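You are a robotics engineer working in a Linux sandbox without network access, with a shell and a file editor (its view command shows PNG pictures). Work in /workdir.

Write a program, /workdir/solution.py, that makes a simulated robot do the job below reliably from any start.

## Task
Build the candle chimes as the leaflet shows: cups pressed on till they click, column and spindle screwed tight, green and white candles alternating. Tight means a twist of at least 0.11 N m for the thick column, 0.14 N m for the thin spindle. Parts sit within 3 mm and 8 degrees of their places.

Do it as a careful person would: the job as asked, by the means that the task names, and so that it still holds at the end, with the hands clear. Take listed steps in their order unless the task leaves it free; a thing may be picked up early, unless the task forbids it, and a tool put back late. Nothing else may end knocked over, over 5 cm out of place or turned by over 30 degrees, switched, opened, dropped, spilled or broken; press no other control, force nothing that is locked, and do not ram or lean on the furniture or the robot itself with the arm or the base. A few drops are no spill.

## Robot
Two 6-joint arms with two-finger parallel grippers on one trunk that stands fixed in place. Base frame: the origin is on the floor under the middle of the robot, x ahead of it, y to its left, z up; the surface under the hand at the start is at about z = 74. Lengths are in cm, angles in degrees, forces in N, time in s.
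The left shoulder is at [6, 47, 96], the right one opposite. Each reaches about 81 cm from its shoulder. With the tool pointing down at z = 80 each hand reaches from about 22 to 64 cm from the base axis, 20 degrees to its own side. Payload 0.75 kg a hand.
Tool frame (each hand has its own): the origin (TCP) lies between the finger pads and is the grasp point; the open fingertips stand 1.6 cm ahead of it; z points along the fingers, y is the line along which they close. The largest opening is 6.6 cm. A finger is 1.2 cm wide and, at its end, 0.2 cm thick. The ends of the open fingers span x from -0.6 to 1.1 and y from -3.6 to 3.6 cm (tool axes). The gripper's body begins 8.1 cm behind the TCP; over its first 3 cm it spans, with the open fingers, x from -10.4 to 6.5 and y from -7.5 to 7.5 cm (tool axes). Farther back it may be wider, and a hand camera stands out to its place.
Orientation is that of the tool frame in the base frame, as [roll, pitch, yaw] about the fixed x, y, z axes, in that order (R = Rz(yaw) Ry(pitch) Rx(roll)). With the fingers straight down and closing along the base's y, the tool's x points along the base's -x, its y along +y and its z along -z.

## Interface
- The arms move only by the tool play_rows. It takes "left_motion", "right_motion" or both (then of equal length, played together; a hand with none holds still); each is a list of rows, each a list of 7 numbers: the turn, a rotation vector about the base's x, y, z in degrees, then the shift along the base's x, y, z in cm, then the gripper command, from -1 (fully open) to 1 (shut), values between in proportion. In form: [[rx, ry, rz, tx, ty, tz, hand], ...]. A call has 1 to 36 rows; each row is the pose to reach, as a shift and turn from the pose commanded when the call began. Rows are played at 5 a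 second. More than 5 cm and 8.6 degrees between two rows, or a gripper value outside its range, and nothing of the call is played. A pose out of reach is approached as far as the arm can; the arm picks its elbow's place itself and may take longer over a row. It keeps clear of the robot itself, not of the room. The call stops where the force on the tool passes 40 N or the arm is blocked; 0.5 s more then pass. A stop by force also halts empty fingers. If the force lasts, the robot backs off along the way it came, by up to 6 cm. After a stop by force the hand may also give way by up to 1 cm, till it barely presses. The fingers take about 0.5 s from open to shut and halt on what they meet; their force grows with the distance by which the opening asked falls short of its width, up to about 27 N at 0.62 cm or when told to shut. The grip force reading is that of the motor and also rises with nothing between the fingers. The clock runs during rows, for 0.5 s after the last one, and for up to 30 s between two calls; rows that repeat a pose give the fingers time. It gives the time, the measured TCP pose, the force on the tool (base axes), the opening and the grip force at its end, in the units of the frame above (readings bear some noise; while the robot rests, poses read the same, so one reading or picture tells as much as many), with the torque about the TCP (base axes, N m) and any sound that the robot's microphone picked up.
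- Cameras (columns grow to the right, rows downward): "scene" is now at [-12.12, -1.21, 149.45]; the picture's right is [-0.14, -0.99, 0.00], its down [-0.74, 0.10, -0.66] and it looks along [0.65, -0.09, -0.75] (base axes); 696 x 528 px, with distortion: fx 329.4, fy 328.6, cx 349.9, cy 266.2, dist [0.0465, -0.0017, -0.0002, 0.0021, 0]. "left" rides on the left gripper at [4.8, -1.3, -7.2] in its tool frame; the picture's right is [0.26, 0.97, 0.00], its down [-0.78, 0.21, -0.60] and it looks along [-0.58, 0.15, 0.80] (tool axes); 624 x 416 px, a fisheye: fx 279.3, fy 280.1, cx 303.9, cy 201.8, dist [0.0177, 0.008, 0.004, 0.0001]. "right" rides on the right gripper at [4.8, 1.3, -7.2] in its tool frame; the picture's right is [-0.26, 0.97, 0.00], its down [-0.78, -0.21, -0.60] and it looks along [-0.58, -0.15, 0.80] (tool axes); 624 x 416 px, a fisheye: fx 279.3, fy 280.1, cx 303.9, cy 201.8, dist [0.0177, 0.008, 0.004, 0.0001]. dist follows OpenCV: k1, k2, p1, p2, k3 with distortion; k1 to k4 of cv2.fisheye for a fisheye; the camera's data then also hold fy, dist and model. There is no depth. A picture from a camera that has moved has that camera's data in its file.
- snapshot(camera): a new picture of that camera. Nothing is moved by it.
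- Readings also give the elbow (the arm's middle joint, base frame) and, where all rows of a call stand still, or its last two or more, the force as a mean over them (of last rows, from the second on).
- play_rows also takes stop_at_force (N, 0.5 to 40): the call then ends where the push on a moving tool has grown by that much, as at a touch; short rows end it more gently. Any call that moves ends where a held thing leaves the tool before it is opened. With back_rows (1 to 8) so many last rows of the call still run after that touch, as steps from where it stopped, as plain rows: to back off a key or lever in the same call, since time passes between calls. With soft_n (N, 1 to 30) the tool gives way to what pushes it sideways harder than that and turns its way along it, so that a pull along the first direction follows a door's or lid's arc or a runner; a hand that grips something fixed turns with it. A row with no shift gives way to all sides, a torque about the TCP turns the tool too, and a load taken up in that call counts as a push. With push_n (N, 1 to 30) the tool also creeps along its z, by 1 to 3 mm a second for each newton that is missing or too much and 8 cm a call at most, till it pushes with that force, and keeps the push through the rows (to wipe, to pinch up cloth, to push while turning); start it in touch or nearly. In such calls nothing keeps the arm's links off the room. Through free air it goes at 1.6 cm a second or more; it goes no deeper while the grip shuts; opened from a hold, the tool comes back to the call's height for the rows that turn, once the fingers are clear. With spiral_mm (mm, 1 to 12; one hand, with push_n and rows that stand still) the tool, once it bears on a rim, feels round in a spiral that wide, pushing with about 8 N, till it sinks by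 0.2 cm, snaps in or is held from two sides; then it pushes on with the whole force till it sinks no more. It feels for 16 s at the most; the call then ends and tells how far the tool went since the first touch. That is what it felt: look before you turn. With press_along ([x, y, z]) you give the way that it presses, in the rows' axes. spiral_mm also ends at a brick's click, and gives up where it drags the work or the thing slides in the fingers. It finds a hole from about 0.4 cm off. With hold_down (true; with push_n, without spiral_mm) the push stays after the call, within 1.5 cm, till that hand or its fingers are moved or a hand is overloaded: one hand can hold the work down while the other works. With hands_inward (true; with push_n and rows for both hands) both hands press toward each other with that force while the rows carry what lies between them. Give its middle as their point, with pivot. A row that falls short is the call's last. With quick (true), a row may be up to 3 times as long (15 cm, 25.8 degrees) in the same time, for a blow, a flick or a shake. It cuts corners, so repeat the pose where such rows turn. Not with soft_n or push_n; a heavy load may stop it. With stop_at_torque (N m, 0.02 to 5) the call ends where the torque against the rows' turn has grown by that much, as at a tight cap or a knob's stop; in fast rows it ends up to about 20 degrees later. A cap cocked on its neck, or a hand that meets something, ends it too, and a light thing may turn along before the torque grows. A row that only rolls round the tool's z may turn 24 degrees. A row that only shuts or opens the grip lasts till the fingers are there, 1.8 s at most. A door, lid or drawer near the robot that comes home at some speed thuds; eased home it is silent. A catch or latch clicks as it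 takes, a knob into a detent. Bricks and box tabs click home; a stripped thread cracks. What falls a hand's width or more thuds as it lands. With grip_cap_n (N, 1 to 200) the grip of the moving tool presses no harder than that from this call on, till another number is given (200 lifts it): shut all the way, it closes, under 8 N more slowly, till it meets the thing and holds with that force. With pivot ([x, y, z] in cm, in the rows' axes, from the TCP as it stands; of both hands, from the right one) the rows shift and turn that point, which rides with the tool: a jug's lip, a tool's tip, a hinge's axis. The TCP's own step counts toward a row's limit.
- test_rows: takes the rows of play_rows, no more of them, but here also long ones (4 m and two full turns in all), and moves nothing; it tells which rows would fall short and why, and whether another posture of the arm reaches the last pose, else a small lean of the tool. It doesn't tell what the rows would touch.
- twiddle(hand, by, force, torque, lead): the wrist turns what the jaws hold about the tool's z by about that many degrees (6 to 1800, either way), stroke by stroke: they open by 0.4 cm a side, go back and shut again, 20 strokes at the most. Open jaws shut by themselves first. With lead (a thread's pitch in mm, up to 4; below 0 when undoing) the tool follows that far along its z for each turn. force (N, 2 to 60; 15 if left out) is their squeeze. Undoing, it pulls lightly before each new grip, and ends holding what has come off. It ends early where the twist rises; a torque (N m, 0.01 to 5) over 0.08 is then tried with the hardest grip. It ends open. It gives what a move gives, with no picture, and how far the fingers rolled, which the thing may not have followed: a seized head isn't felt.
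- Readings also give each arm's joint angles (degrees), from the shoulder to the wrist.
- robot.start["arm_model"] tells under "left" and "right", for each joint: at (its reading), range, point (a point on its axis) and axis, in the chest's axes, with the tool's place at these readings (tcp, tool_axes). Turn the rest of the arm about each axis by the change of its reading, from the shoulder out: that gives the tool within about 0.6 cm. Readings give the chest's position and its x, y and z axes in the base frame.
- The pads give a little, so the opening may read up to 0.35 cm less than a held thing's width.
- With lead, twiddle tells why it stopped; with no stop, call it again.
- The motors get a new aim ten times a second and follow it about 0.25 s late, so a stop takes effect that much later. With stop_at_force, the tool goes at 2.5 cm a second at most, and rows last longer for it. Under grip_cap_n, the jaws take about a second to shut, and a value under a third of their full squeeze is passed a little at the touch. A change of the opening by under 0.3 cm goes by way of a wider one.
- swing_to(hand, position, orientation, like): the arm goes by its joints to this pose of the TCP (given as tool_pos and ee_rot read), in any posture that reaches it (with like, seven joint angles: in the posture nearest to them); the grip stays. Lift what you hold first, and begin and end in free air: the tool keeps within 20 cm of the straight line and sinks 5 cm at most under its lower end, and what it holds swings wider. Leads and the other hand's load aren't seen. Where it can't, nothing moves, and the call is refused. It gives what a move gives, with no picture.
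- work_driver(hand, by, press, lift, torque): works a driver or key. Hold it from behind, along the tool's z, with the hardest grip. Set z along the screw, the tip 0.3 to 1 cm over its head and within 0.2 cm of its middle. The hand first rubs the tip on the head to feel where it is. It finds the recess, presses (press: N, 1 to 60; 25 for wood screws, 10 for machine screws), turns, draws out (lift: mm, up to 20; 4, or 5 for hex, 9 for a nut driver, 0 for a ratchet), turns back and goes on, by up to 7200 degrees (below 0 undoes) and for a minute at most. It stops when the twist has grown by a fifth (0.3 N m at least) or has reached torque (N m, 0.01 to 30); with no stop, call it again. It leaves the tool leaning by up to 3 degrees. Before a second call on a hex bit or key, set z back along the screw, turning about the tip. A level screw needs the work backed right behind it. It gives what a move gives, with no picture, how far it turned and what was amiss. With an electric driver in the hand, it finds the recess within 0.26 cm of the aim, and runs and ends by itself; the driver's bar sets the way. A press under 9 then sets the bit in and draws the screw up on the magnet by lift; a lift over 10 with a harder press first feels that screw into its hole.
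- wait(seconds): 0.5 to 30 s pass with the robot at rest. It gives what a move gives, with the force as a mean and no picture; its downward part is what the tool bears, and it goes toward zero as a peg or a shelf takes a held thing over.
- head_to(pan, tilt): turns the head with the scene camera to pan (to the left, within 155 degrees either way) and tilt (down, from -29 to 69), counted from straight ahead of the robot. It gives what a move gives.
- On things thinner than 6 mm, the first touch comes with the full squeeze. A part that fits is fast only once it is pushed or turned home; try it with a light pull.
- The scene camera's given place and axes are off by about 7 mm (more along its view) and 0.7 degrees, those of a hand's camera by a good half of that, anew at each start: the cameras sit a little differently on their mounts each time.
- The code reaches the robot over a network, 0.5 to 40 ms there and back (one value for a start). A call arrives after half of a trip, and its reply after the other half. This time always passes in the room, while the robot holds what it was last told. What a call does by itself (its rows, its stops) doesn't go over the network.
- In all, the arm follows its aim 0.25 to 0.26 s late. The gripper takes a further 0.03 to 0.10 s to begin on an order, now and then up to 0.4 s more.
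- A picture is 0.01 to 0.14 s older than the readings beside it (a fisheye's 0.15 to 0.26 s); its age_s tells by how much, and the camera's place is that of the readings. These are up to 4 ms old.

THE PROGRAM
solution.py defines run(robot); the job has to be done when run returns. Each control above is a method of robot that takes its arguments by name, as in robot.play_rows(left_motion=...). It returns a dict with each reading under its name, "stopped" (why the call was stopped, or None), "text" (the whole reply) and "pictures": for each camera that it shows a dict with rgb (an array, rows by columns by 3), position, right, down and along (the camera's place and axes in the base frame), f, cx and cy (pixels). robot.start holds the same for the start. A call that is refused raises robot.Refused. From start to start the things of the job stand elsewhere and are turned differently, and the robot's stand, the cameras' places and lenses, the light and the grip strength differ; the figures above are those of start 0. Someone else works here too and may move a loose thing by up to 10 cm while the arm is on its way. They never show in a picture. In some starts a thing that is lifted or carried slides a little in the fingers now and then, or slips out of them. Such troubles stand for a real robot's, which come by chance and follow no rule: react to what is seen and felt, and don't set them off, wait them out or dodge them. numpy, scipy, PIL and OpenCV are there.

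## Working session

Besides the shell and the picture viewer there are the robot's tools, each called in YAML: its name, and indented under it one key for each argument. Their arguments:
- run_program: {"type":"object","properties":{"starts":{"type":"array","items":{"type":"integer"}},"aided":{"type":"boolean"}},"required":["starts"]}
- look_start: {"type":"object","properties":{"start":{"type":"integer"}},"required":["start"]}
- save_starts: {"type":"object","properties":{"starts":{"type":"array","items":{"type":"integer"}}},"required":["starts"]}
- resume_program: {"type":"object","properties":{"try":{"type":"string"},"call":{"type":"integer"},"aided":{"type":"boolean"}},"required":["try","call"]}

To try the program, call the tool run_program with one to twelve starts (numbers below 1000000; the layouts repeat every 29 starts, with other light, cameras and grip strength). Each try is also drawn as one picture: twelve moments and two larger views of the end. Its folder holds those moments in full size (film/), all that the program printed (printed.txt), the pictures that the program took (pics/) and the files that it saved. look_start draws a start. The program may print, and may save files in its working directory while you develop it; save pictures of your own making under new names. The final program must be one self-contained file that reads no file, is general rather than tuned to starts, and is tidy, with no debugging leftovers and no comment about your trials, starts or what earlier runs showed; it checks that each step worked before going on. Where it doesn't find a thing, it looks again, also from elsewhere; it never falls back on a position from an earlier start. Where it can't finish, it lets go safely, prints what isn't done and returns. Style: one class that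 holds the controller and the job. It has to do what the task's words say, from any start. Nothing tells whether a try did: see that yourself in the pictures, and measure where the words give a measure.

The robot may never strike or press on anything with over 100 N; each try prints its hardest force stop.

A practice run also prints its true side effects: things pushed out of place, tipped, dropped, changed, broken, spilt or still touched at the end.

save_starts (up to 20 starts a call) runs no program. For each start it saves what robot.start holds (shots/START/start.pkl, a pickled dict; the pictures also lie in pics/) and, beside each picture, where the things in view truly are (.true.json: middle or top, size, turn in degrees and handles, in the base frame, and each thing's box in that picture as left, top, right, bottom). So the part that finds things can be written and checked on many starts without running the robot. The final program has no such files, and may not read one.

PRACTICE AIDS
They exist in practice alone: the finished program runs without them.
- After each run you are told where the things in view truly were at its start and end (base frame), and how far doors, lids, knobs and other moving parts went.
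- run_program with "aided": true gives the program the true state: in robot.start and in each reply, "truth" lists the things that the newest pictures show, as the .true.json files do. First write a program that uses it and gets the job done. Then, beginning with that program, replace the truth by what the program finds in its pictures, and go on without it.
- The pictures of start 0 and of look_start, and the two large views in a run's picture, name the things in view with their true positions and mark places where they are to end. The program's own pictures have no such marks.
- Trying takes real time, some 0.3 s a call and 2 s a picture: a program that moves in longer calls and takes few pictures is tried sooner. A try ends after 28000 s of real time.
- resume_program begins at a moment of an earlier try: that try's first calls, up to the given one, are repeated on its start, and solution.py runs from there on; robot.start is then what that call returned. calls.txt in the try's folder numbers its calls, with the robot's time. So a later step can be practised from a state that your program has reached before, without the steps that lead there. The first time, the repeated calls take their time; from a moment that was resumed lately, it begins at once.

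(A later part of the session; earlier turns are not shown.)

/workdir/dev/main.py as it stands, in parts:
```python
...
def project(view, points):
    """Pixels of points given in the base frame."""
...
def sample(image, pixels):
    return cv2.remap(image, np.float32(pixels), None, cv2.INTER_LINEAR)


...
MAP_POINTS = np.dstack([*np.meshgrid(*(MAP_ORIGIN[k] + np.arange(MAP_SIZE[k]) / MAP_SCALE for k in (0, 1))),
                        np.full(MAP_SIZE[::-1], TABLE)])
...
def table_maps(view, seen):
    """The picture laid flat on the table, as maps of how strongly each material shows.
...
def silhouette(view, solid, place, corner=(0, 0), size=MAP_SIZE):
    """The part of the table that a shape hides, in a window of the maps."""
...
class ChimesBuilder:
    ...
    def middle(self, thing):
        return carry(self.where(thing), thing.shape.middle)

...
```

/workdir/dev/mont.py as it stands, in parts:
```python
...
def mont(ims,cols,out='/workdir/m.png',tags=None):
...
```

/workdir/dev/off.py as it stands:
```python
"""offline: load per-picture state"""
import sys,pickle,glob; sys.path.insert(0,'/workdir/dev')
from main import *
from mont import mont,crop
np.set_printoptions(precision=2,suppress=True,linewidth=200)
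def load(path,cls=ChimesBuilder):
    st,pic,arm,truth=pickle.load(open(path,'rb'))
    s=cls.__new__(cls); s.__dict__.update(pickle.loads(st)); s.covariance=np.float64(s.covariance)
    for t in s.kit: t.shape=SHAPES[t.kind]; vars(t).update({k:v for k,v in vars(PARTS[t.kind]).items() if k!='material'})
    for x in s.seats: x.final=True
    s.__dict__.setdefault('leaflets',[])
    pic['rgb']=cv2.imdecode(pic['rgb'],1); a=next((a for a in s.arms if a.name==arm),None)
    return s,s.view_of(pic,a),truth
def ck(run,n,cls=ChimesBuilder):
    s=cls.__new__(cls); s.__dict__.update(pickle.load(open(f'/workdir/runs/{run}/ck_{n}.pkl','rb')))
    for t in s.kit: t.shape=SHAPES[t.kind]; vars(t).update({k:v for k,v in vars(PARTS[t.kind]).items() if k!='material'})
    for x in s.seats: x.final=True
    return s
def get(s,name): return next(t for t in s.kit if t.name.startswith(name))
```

```bash
cd /workdir; export OMP_NUM_THREADS=1; sed -n 326,416p src/a_head.py; sed -n '/def match/,$p' src/b_filter.py; cat dev/bellset.py dev/bellfit.py dev/mont.py
```

```text
        *[lathe([(0.5, 0.58), (0.27, 0.58), (0.27, 1.8), (0, 1.8)], pose(EX * x), 16)
          for x in (-PIN_RADIUS, PIN_RADIUS)]),
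    "spindle": shape(lathe([(0, 0), (1.09, 0), (1.09, 1.98), (0.38, 2.6), (0.38, 6.1), (0.8, 6.1),
                            (0.8, 6.4), (0.25, 6.4), (0.25, 8.38), (0, 8.6)])),
    "bell": shape(lathe([(0, 0), (1.71, 0), (1.71, 0.85), (1.46, 1.48), (0.86, 1.96), (0.24, 2.14),
                         (0.34, 2.38), (0.19, 2.68), (0, 2.68)]), contrast=2.5, creases=1),
    "candle": shape(lathe([(0, 0), (0.59, 0), (0.59, 5.6), (0.21, 6.2), (0, 6.2)])),
    "wheel": shape(
        lathe([(0, 0), (0.88, 0), (0.88, 3.4), (0.27, 3.4), (0.27, 3)]),
        *YOKE,
        *[prism([(z, -0.04, 0.04, -y, y) for z, y in ((0.7, 0.25), (5.13, 1.4), (5.85, 0.59))],
                pose(EZ * 0.77, EZ * (22.5 + a)) @ spin(EX, 22.2) @ spin(EY, 90), 0.4)
          for a in range(0, 360, 45)]),
    "striker": shape(
        lathe([(0, 0), (0.18, 0), (0.18, 6.15), (0.59, 6.15), (0.59, 6.38), (0.18, 6.38),
               (0.18, 7.6)], corners=16),
        *[rod(0.61, -0.26, 0.26, pose((x, 0, z), EX * 90))
          for x, z in ((-0.62, 7.54), (0.62, 7.54), (0, 8.43))]),
    "rack": shape(box(18.2, 3.2, 1.87)),
    "block": shape(box(10.0, 4.0, 3.45)),
    "rest": shape(box(6.0, 1.0, 0.4), *[box(1.0, 4.0, 1.2, pose(EX * x)) for x in (-3.5, 3.5)]),
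    "plate": shape(box(20, 200, PLATE_TOP - TABLE, pose((PLATE_EDGE - 10, 0, TABLE)), 10)),
    "finger": shape(prism(FINGER, step=0.15)),
    "thumb": shape(prism(FINGER[:, [0, 1, 2, 4, 3]] * [1, 1, 1, -1, -1], step=0.15)),
}


def project(view, points):
    """Pixels of points given in the base frame."""
    x, y, z = carry(inverse(view.pose), points).T
    k = view.dist
    if view.fisheye:
        across = np.maximum(np.hypot(x, y), 1e-9)
        angle = np.arctan2(across, z)
        scale = angle * np.polyval([k[3], k[2], k[1], k[0], 1], angle ** 2) / across
        x, y = x * scale, y * scale
    else:
        x, y = x / z, y / z
        square = x * x + y * y
        scale = np.polyval([k[4], k[1], k[0], 1], square) + 2 * (k[2] * y + k[3] * x)
        x, y = x * scale + k[3] * square, y * scale + k[2] * square
    return np.stack([x, y], -1) * view.focal + view.centre


def on_level(view, pixels, height):
    """Where the lines of sight through these pixels meet a level plane."""
    undistort = cv2.fisheye.undistortPoints if view.fisheye else cv2.undistortPoints
    flat = ((np.asarray(pixels, float) - view.centre) / view.focal).reshape(-1, 1, 2)
    flat = undistort(np.ascontiguousarray(flat), np.eye(3), view.dist).reshape(-1, 2)
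    rays = np.c_[flat, np.ones(len(flat))] @ view.pose[:3, :3].T
    length = (height - view.pose[2, 3]) / np.minimum(rays[:, 2], -1e-3)
    return view.pose[:3, 3] + rays * length[:, None]


def in_frame(view, points):
    pixels = project(view, points)
    inside = ((pixels > 3) & (pixels < np.array(view.rgb.shape[1::-1]) - 4)).all(1)
    if view.fisheye:
        inside &= np.linalg.norm(pixels - view.centre, axis=1) < 1.1 * view.focal[0]
    return inside & ((points - view.pose[:3, 3]) @ view.pose[:3, 2] > 0)


def hidden(view, points, solids):
    """Which points lie behind one of the (shape, pose) pairs."""
    result = np.zeros(len(points), bool)
    for solid, place in solids:
        back = inverse(place)
        local, eye = np.float32(carry(back, points)), np.float32(carry(back, view.pose[:3, 3]))
        sight = eye - local
        nearest = np.clip(((solid.middle - local) * sight).sum(1) / (sight ** 2).sum(1), 0, 1)
        miss = np.linalg.norm(local + nearest[:, None] * sight - solid.middle, axis=1)
        near = np.flatnonzero(~result & (miss < solid.radius))
        if len(near):
            normals, depths = solid.slices[..., :3], solid.slices[..., 3]
            here = (local[near] @ normals.reshape(-1, 3).T).reshape(len(near), -1, 18) - depths
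            there = normals @ eye - depths
            crossing = here / (here - there + np.float32(1e-9))
            enter = np.where(here > 0, np.where(there > 0, 9, crossing), 0).max(2)
            leave = np.where((there > 0) & (here <= 0), crossing, 1).min(2)
            result[near] = (enter < leave).any(1)
    return result


def outline(view, solid, place, others=()):
    """The edges of a shape that show in a view, or None if too few do."""
    sight = carry(inverse(place), view.pose[:3, 3]) - solid.points
    front_a, front_b = (solid.face_a * sight).sum(1) > 0, (solid.face_b * sight).sum(1) > 0
    index = np.flatnonzero((front_a != front_b) | (solid.crease & front_a))
    index = index[~hidden(view, carry(place, solid.points[index]), [(solid, place)])]
    total = len(index)
    index = index[in_frame(view, carry(place, solid.points[index]))]
    def match(self, view, item, solid, place, others, tries=3):
        """Fits a shape that rides on a thing or tool, within what the filter holds possible."""
        point = place[:3, 3]
        link = self.dependence(item, point) - self.sensitivity(
            lambda e: self.camera_pose(view, e), view.slots, point)
        middle = carry(place, solid.middle)
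        sight = middle - view.pose[:3, 3]
        noise = np.diag([0.25 ** 2] * 3 + [0.01 ** 2 + 0.001 ** 2 * sight @ sight] * 3)
        noise[3:, 3:] += np.outer(sight, sight) * (sight @ sight) * (0.001 / solid.radius) ** 2
        noise = lever(point - middle) @ noise @ lever(point - middle).T
        roughness = 25 if getattr(item, "material", "") == "wood" else 1
        spread = link @ self.covariance @ link.T + roughness * noise
        fit = fit_shape(view, solid, place, spread, others, tries)
        if fit:
            fit.item, fit.link, fit.spread = item, link, spread
            far_fetched = fit.moved > 3 and fit.edges.share < 0.3
            fit.good = fit.score > 0.35 + 0.17 * far_fetched and fit.surprise < 30
            if fit.good and solid is SHAPES["candle"] and (fit.score < 0.6 or item.parent not in self.arms):
                fit.good = wax_colour(view, fit) is not None
        return fit

    def correct(self, link, spread, information, pull):
        """The filter's update by a measurement of a twist that follows the slots as link says."""
        gain = self.covariance @ link.T @ np.linalg.inv(np.eye(6) + information @ spread)
        self.errors += gain @ pull
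        self.covariance -= gain @ information @ link @ self.covariance
        self.covariance = (self.covariance + self.covariance.T) / 2
        for thing in self.kit:
            thing.local = nudged(thing.local, self.errors[thing.slots])
            self.errors[thing.slots] = 0

    def learn(self, view, fit):
        """Corrects all estimates by a fit, if it is a good one."""
        if fit and fit.good:
            self.correct(fit.link, fit.spread, fit.information, fit.pull)
            view.pose = self.camera_pose(view, self.errors[view.slots])
            if getattr(fit.item, "kind", None) in MARKS:
                self.orient(view, fit.item)
        return fit

    def orient(self, view, thing):
        """Turns a fitted thing about its axis if its marks plainly show somewhere else."""
        (marks, turns), place = MARKS[thing.kind], self.where(thing)
        solid, others = self.with_riders(view, thing, marks)
        others.append((thing.shape, place))
        now = evidence(view, solid, place, others, if_hidden=1)
        if now < 0.25:
            best, turn = max((evidence(view, solid, place @ spin(EZ, turn), others), turn) for turn in turns)
            if best > 1.5 * now + 0.17:
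                thing.local = thing.local @ spin(EZ, turn)
                self.loosen(thing, [0, 0, 2, 0, 0, 0])

    def ground(self, thing):
        """A loose thing that seems to reach into the table rests on it."""
        for _ in range(3):
            point = min(carry(self.where(thing), thing.shape.corners).reshape(-1, 3), key=lambda p: p[2])
            if point[2] < TABLE - 0.03:
                link, information = self.dependence(thing, point), np.diag([0, 0, 0, 0, 0, 1000.0])
                self.correct(link, link @ self.covariance @ link.T, information,
                             information[5] * (TABLE - point[2]))

    def track(self, view, thing):
        """Fits a thing where it should be, and a held one also where it may have slid to."""
        solid, others = self.with_riders(view, thing)
        arguments = view, thing, solid, self.where(thing), others
        fit = self.match(*arguments)
        if fit and thing.parent in self.arms:
            firm = self.covariance.copy()
            self.unsettle(thing, 0.5)
            slid = self.match(*arguments)
            gain = slid and (slid.score - 0.25) * min(1, slid.weight / fit.weight) - (fit.score - 0.25)
            if slid and slid.good and (gain > 0.06 or gain > 0 and not fit.good):
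                fit = slid
            else:
                self.covariance = firm
        return self.learn(view, fit)

    def track_fingers(self, view):
        for k in (0, 1):
            pair = self.fingers(view.arm)
            self.learn(view, self.match(view, view.arm, *pair[k], [pair[1 - k]]))
from off import *
import main,random,time
random.seed(2); out=[]
runs=sorted(glob.glob('/workdir/runs/03[27]_*')+glob.glob('/workdir/runs/04*')+glob.glob('/workdir/runs/039_*'))[int(sys.argv[1])::2]
for run in runs:
    F=sorted(glob.glob(run+'/ov/*.pkl')); F=[f for f in F if int(f[-8:-4])<430]; random.shuffle(F); k=0
    for p in F:
        if k>=16: break
        try: s,v,tr=load(p)
        except Exception: continue
        if not v.arm or v.pose[2,3]<88 or s.load(v.arm) or s.table is None or s.opening(v.arm)<4.7: continue
        k+=1
        for t in s.kit: t.turned=False
        B=[np.array(t['centre']) for t in tr or [] if t['name']=='bell']
        B+= [s.middle(t) for t in s.things if t.kind=='bell' and t.sure and run[-2:] not in('52','50','31')]
        for t in s.things:
            if t.kind=='bell' and not t.seat: t.found=False
        for t in s.things:
            if np.linalg.norm(s.middle(t)-v.pose[:3,3])<38: s.check(v,t,False)
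        cover=lambda solid,place: 1-cv2.dilate(silhouette(v,solid,place),np.ones((3,3)))
        seen=((MAP_POINTS[...,:2]>s.table[0]-[10*(s.table[0,0]<25),0])&(MAP_POINTS[...,:2]<s.table[1])).all(2)*cover(SHAPES['plate'],np.eye(4))
        for a in s.screens(v): seen=seen*cover(*a)
        maps=table_maps(v,seen); sh=SHAPES['bell']; others=s.screens(v)+[(SHAPES['plate'],np.eye(4))]
        for place in sightings(v,sh,maps['steel'],maps['seen'],[(0,0)]):
            mt,place=overlap(v,sh,place,maps['steel'],maps['seen'],3)
            f=fit_shape(v,sh,place,np.diag([.5,.5,.1,.7,.7,.15])**2,others)
            if not f: continue
            m=carry(f.pose,sh.middle); d=min([np.linalg.norm((m-b)[:2]) for b in B],default=99)
            c=project(v,m[None])[0]; P=project(v,carry(f.pose,f.edges.points[f.edges.rim])); r=np.linalg.norm(P-c,axis=1).max()
            im=cv2.resize(cv2.getRectSubPix(v.rgb,(int(4*r),)*2,tuple(map(float,c))),(48,48))
            gap=np.linalg.norm(s.cloud(*s.things)-m,axis=1).min()
            out.append(dict(run=run[-11:],n=p[-8:-4],d=d,mt=mt,sc=f.score,sh=f.edges.share,dist=np.linalg.norm(m-v.pose[:3,3]),gap=gap,im=im,m=m,
               inner=sample(v.rgb,np.concatenate([c+(P-c)*q for q in(.2,.4,.6,.8)])[None])[0],outer=sample(v.rgb,np.concatenate([c+(P-c)*q for q in(1.5,1.9)])[None])[0]))
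pickle.dump(out,open(f'/tmp/bell{sys.argv[1]}.pkl','wb')); print(len(out),sum(o['d']<1.5 for o in out))
from off import *
import main
V=[('29',[379,381,387,391,395,399,408]),('45',[372,374,384]),('49',[37,42,58]),('38',[376,380,387,395,402,412,417,421,424])]
D=[]
for r,ns in V:
    for n in ns:
        s,v,tr=load(f'/workdir/runs/032_start{r}/ov/{n:04d}.pkl')
        t=min((t for t in s.things if t.kind=='bell'),key=lambda t:np.linalg.norm(s.middle(t)-s.where(v.arm)[:3,3]))
        o=s.screens(v,t); f=s.match(v,t,t.shape,s.where(t),o)
        D.append([v,f.pose,np.diag([2,2,0,.1,.1,.03])**2,s.fingers(v.arm,.11)])
def mk(p): return shape(lathe([(0,0),(1.71,0)]+[tuple(x) for x in p.reshape(-1,2)]+[(0,p[-1])]))
def sc(p,upd=False):
    sh=mk(p); out=[]
    for d in D:
        f=refine(d[0],sh,d[1],d[2],d[3],np.zeros(6),[2,1.5,1.2])
        if upd: d[1]=f.pose
        e=outline(d[0],sh,f.pose,d[3]); off,cl=nearest_edges(d[0],e.pixels,e.normals,1.2,(np.full(len(e.pixels),-9),np.full(len(e.pixels),9)))
        out.append(((e.weights@(cl*np.exp(-off**2/2/.7**2)))/e.weights.sum(),f.score))
    return np.array(out)
p=np.array([1.67,.75,1.42,1.48,.87,1.96,.2,2.22,.32,2.42,.17,2.68]); b=sc(p,True); b=sc(p,True); print(b.mean(0)); b=b[:,0].mean()
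for st in (.04,.04,.02,.02):
    for k in range(len(p)):
        for sg in (1,-1):
            q=p.copy(); q[k]+=sg*st; c=sc(q)[:,0].mean()
            if c>b: p,b=q,c; break
    sc(p,True); o=sc(p); b=o[:,0].mean(); print(p,o.mean(0))
print(o[:,1])
import pickle,sys,glob,numpy as np,cv2
def last(): return sorted(glob.glob('/workdir/runs/*'))[-1]
def load(r=None):
    d=last() if r is None else glob.glob(f'/workdir/runs/{int(r):03d}_*')[0]
    return pickle.load(open(d+'/log.pkl','rb'))
def mont(ims,cols,out='/workdir/m.png',tags=None):
    h=max(i.shape[0] for i in ims);w=max(i.shape[1] for i in ims);rows=-(-len(ims)//cols)
    M=np.zeros((rows*h,cols*w,3),np.uint8)
    for k,i in enumerate(ims):
        i=np.ascontiguousarray(i)
        if i.ndim==2: i=cv2.cvtColor(i,cv2.COLOR_GRAY2RGB)
        if tags: cv2.putText(i,str(tags[k]),(3,14),0,.45,(255,0,255),1)
        M[k//cols*h:k//cols*h+i.shape[0],k%cols*w:k%cols*w+i.shape[1]]=i
    cv2.imwrite(out,M[...,::-1])
def crop(im,c,w,h,s,flip=True):
    A=np.array([[1/s,0,c[0]-w/2],[0,1/s,c[1]-h/2]])
    o=cv2.warpAffine(im,A,(int(w*s),int(h*s)),flags=cv2.INTER_CUBIC|cv2.WARP_INVERSE_MAP)
    return o[::-1,::-1].copy() if flip else o
```

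```bash
cd /workdir; export OMP_NUM_THREADS=1; cat > /tmp/t.py <<'E'
import sys; sys.path.insert(0,'/workdir/dev')
from off import *
ims=[]
for n in (42,44,34,25):
    s,view,truth=load(f'/workdir/runs/051_start110/ov/{n:04d}.pkl')
    b=get(s,'bell 1'); u=project(view,s.middle(b)[None])[0].astype(int)
    c=cv2.getRectSubPix(view.rgb,(80,80),tuple(map(float,u))); ims.append(cv2.resize(c,None,fx=4,fy=4,interpolation=cv2.INTER_CUBIC))
for n in (42,44,34,25):
    s,view,truth=load(f'/workdir/runs/051_start110/ov/{n:04d}.pkl')
    b=get(s,'bell 1'); u=project(view,s.middle(b)[None])[0].astype(int)
    ov=cv2.imread(f'/workdir/runs/051_start110/ov/{n:04d}.jpg')[::-1,::-1,::-1].copy()
    c=cv2.getRectSubPix(ov,(160,160),tuple(map(float,u*2))); ims.append(cv2.resize(c,None,fx=2,fy=2,interpolation=cv2.INTER_CUBIC))
mont(ims,4)
E
python3 /tmp/t.py
```

```text
(no output)
```

View /workdir/m.png

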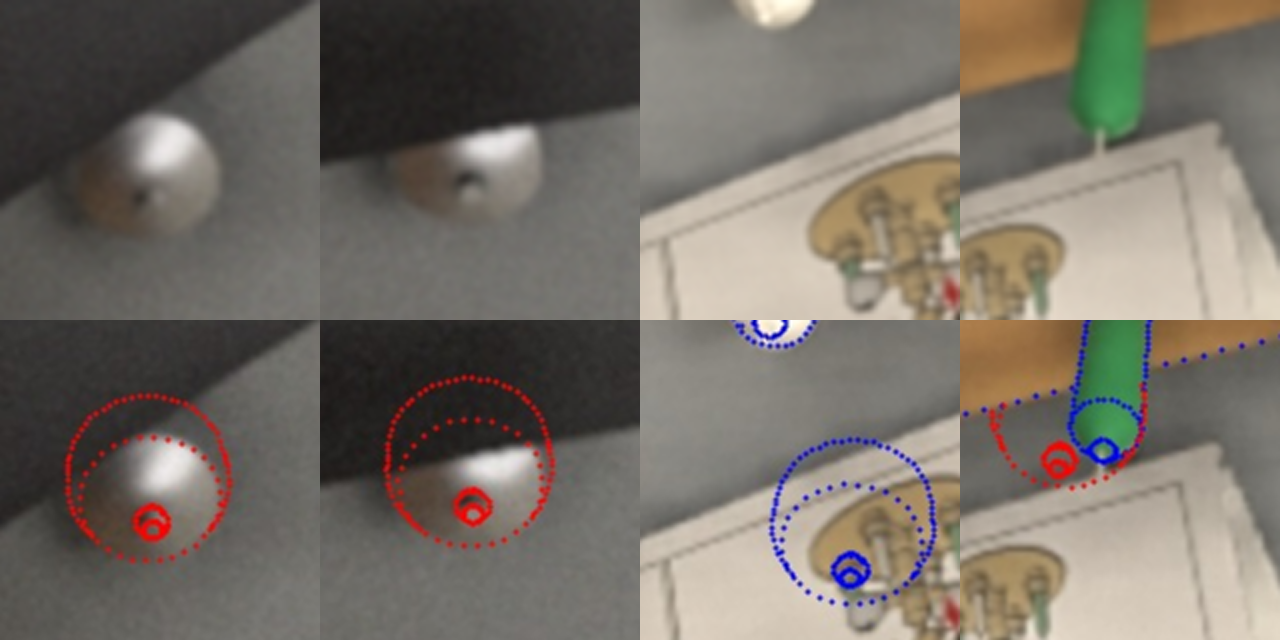

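```bash
cd /workdir; export OMP_NUM_THREADS=1; sed -n '1,/def match/p' src/b_filter.py; cat > /tmp/t.py <<'E'
import sys; sys.path.insert(0,'/workdir/dev')
from off import *
ims=[]
for n in (6,32):
    s,view,truth=load(f'/workdir/runs/051_start110/ov/{n:04d}.pkl')
    print(len(s.leaflets), s.table)
    m=table_maps(view,1)
    flat=sample(view.rgb,project(view,MAP_POINTS.reshape(-1,3)).reshape(*m['seen'].shape,2))
    ims.append(np.uint8(flat*(0.5+0.5*m['seen'][...,None])))
    if s.leaflets: ims.append(np.uint8(flat*(1-0.5*silhouette(view,s.leaflets[0],np.eye(4))[...,None])))
mont([cv2.resize(i,None,fx=1.5,fy=1.5) for i in ims],4)
E
python3 /tmp/t.py
```

```text
class ChimesBuilder:
    """The robot's picture of the table, the control of its arms, and the steps of the leaflet."""

    def __init__(self, robot):
        self.robot = robot
        self.reading = robot.start
        self.errors = np.zeros(0)
        self.covariance = np.zeros((0, 0))
        self.head_slots = self.new_slots([0.6] * 3 + [0.7] * 3)
        self.arms = [self.new_arm("left", -1), self.new_arm("right", 1)]
        self.kit = [self.new_thing(kind, k) for kind in PARTS for k in range(PARTS[kind].count)]
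        self.foot = self.kit[0]
        self.seats = []
        self.clicks = 0
        self.mirages = []
        self.surveyed = False
        self.table = None
        self.leaflets = []
        self.work_place = None

    # ---- The filter: errors of arms and cameras, poses of things ----

    def new_slots(self, deviations):
        first = len(self.errors)
        slots = np.arange(first, first + len(deviations))
        self.errors = np.pad(self.errors, (0, len(slots)))
        self.covariance = np.pad(self.covariance, (0, len(slots)))
        self.covariance[slots, slots] = np.square(deviations)
        return slots

    def forget(self, slots, deviations):
        self.covariance[slots, :] = self.covariance[:, slots] = 0
        self.covariance[slots, slots] = np.square(deviations)

    def new_arm(self, name, side):
        shoulder = np.add(self.reading["chest position"], self.reading["arm_model"][name]["point"][1])
        arm = SimpleNamespace(name=name, side=side, shoulder=pose(shoulder), aim=None,
                              in_step=False, opening=FULL_OPENING, parked=0, trail=np.zeros((2, 6)))
        # Errors of the joints' zeros, their sag under load, the arm's stand, the camera's mount,
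        # and a remainder at the tool that fades as the arm moves on.
        arm.deviations = np.r_[1.5, 0.7, 1.0, 3.0, 3.0, 3.0, 0, 0.04, 0.08, 0, 0.3, 0,
                               [0.4] * 3, [0.5] * 3, [0.3] * 3, [0.35] * 3, [0.15] * 3, [0.06] * 3]
        arm.slots = self.new_slots(arm.deviations)
        arm.mount = pose((4.81, 1.27 * side, -7.22))
        picture = self.robot.start["pictures"][name]
        arm.mount[:3, :3] = (inverse(self.read_pose(arm)) @ self.given_pose(picture))[:3, :3]
        return arm

    def new_thing(self, kind, number):
        """A thing is found once it has been sighted, and sure once a hand has seen it closely."""
        thing = SimpleNamespace(name=f"{kind} {number + 1}", kind=kind, **vars(PARTS[kind]),
                                shape=SHAPES[kind], slots=self.new_slots(np.zeros(6)), parent=None,
                                local=np.eye(4), found=False, sure=False, turned=False, seat=None,
                                tight=False, relays=0, misses=0)
        if kind == "candle":
            thing.material = ("green", "white")[number % 2]
        return thing

    @staticmethod
    def lineage(thing):
        """A thing and all the things that it rides on."""
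        while hasattr(thing, "kind"):
            yield thing
            thing = thing.parent

    def riders(self, item):
        return [thing for thing in self.kit if thing.parent is item]

    @property
    def things(self):
        """The things whose places are known."""
        return [thing for thing in self.kit if all(item.found for item in self.lineage(thing))]

    def attach(self, thing, parent, place, deviations):
        """From now on the thing rides on this arm or thing (None: the table) at this pose."""
        thing.parent, thing.local = parent, inverse(self.where(parent)) @ place
        self.forget(thing.slots, deviations)

    def tie(self, thing, link):
        """A thing's pose was derived from other estimates and shares their errors."""
        self.covariance[thing.slots, :] += link @ self.covariance
        self.covariance[:, thing.slots] += self.covariance @ link.T

    def loosen(self, thing, deviations):
        """Makes a thing's pose less certain; a held thing turns about the fingertips."""
        ways = lever(thing.local[:3, 3] - PINCH) if thing.parent in self.arms else np.eye(6)
        self.covariance[np.ix_(thing.slots, thing.slots)] += ways * np.square(deviations) @ ways.T

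    def read_pose(self, arm):
        roll, pitch, yaw = self.reading[arm.name + "_ee_rot"]
        return pose(self.reading[arm.name + "_tool_pos"], EZ * yaw) @ spin(EY, pitch) @ spin(EX, roll)

    def opening(self, arm):
        return self.reading[arm.name + "_opening"]

    def read_joints(self, arm):
        return solve_joints(arm.side, inverse(arm.shoulder) @ self.read_pose(arm))

    @staticmethod
    def given_pose(picture):
        axes = np.array([picture["right"], picture["down"], picture["along"]], float).T
        return pose(picture["position"], turn_of(axes))

    def tool_pose(self, arm, joints, errors=None):
        """Where the tool truly is when the motors read these angles."""
        zeros, sag, stand, _, rest = (self.errors[arm.slots] if errors is None else errors).reshape(5, 6)
        tool = link_poses(arm.side, joints + zeros + sag * weight_torques(joints))[-1]
        return nudged(nudged(arm.shoulder, stand) @ tool, rest)

    def joints_for(self, arm, tool):
        """What the motors read when the tool truly is at this pose."""
        zeros, sag, stand, _, rest = self.errors[arm.slots].reshape(5, 6)
        joints = solve_joints(arm.side, inverse(nudged(arm.shoulder, stand)) @ nudged(tool, -rest))
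        return joints - zeros - sag * weight_torques(joints - zeros)

    def where(self, item):
        """The true pose of a thing, of a seat or of an arm's tool."""
        if item is None:
            return np.eye(4)
        if hasattr(item, "side"):
            return self.tool_pose(item, self.read_joints(item))
        return self.where(item.parent) @ item.local

    def middle(self, thing):
        return carry(self.where(thing), thing.shape.middle)

    def is_lying(self, thing):
        return lean(self.where(thing)) > 30

    def cloud(self, *things):
        return np.concatenate([np.zeros((0, 3))]
                              + [carry(self.where(thing), thing.shape.cloud) for thing in things])

    def camera_pose(self, view, errors):
        if view.arm is None:
            return nudged(view.given, errors)
        return self.tool_pose(view.arm, view.joints, errors) @ nudged(view.arm.mount, errors[18:24])

    def sensitivity(self, function, slots, point):
        """How the twist about a point that rides on function(errors) follows each slot."""
        result = np.zeros((6, len(self.errors)))
        now = function(self.errors[slots])
        for slot, step in zip(slots, 0.02 * np.eye(len(slots))):
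            change = function(self.errors[slots] + step) @ inverse(now)
            result[:, slot] = np.r_[turn_of(change), carry(change, point) - point] / 0.02
        return result

    def dependence(self, item, point):
        """How the twist about a point that rides on a thing or tool follows each slot."""
        if item is None:
            return np.zeros((6, len(self.errors)))
        if hasattr(item, "side"):
            joints = self.read_joints(item)
            return self.sensitivity(lambda e: self.tool_pose(item, joints, e), item.slots, point)
        base = self.where(item.parent)
        own = self.sensitivity(lambda e: base @ nudged(item.local, e), item.slots, point)
        return own + self.dependence(item.parent, point)

    def look(self, arm=None):
        """A new picture from an arm's camera, or from the head's."""
        name = arm.name if arm else "scene"
        return self.view_of(self.robot.snapshot(camera=name)["pictures"][name], arm)

    def view_of(self, picture, arm):
        view = SimpleNamespace(
            arm=arm, rgb=picture["rgb"], given=self.given_pose(picture), slopes={}, mask=1,
            focal=np.array([picture["f"], picture["fy"]]), fisheye=picture["model"] == "fisheye",
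            centre=np.array([picture["cx"], picture["cy"]]), dist=np.array(picture["dist"], float),
            slots=arm.slots if arm else self.head_slots, joints=arm and self.read_joints(arm))
        view.pose = self.camera_pose(view, self.errors[view.slots])
        return view

    def fingers(self, arm, margin=0.0):
        result = []
        for kind, side in (("finger", 0.5), ("thumb", -0.5)):
            solid = SimpleNamespace(**vars(SHAPES[kind]))
            solid.slices = solid.slices + np.float32([0, 0, 0, margin])
            solid.crease = np.zeros_like(solid.crease)
            result.append((solid, self.where(arm) @ pose(EY * side * self.opening(arm))))
        return result

    def screens(self, view, *but):
        """Everything that may hide something in a view."""
        solids = [(thing.shape, self.where(thing)) for thing in self.things if thing not in but]
        return solids + (self.fingers(view.arm, 0.11) if view.arm else [])

    def with_riders(self, view, thing, solid=None):
        """A thing's shape together with the parts on it that show how it is turned, and what hides it."""
        solid = solid or thing.shape
        riders = [item for item in self.riders(thing) if item.seat and thing.period]
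        if riders:
            solid = shape(placed(solid, np.eye(4)), *[placed(item.shape, item.local) for item in riders])
        return solid, self.screens(view, thing, *riders)

    def match(self, view, item, solid, place, others, tries=3):
0 None
1 [[ 25.25 -62.5 ]
 [ 83.75  62.75]]
```

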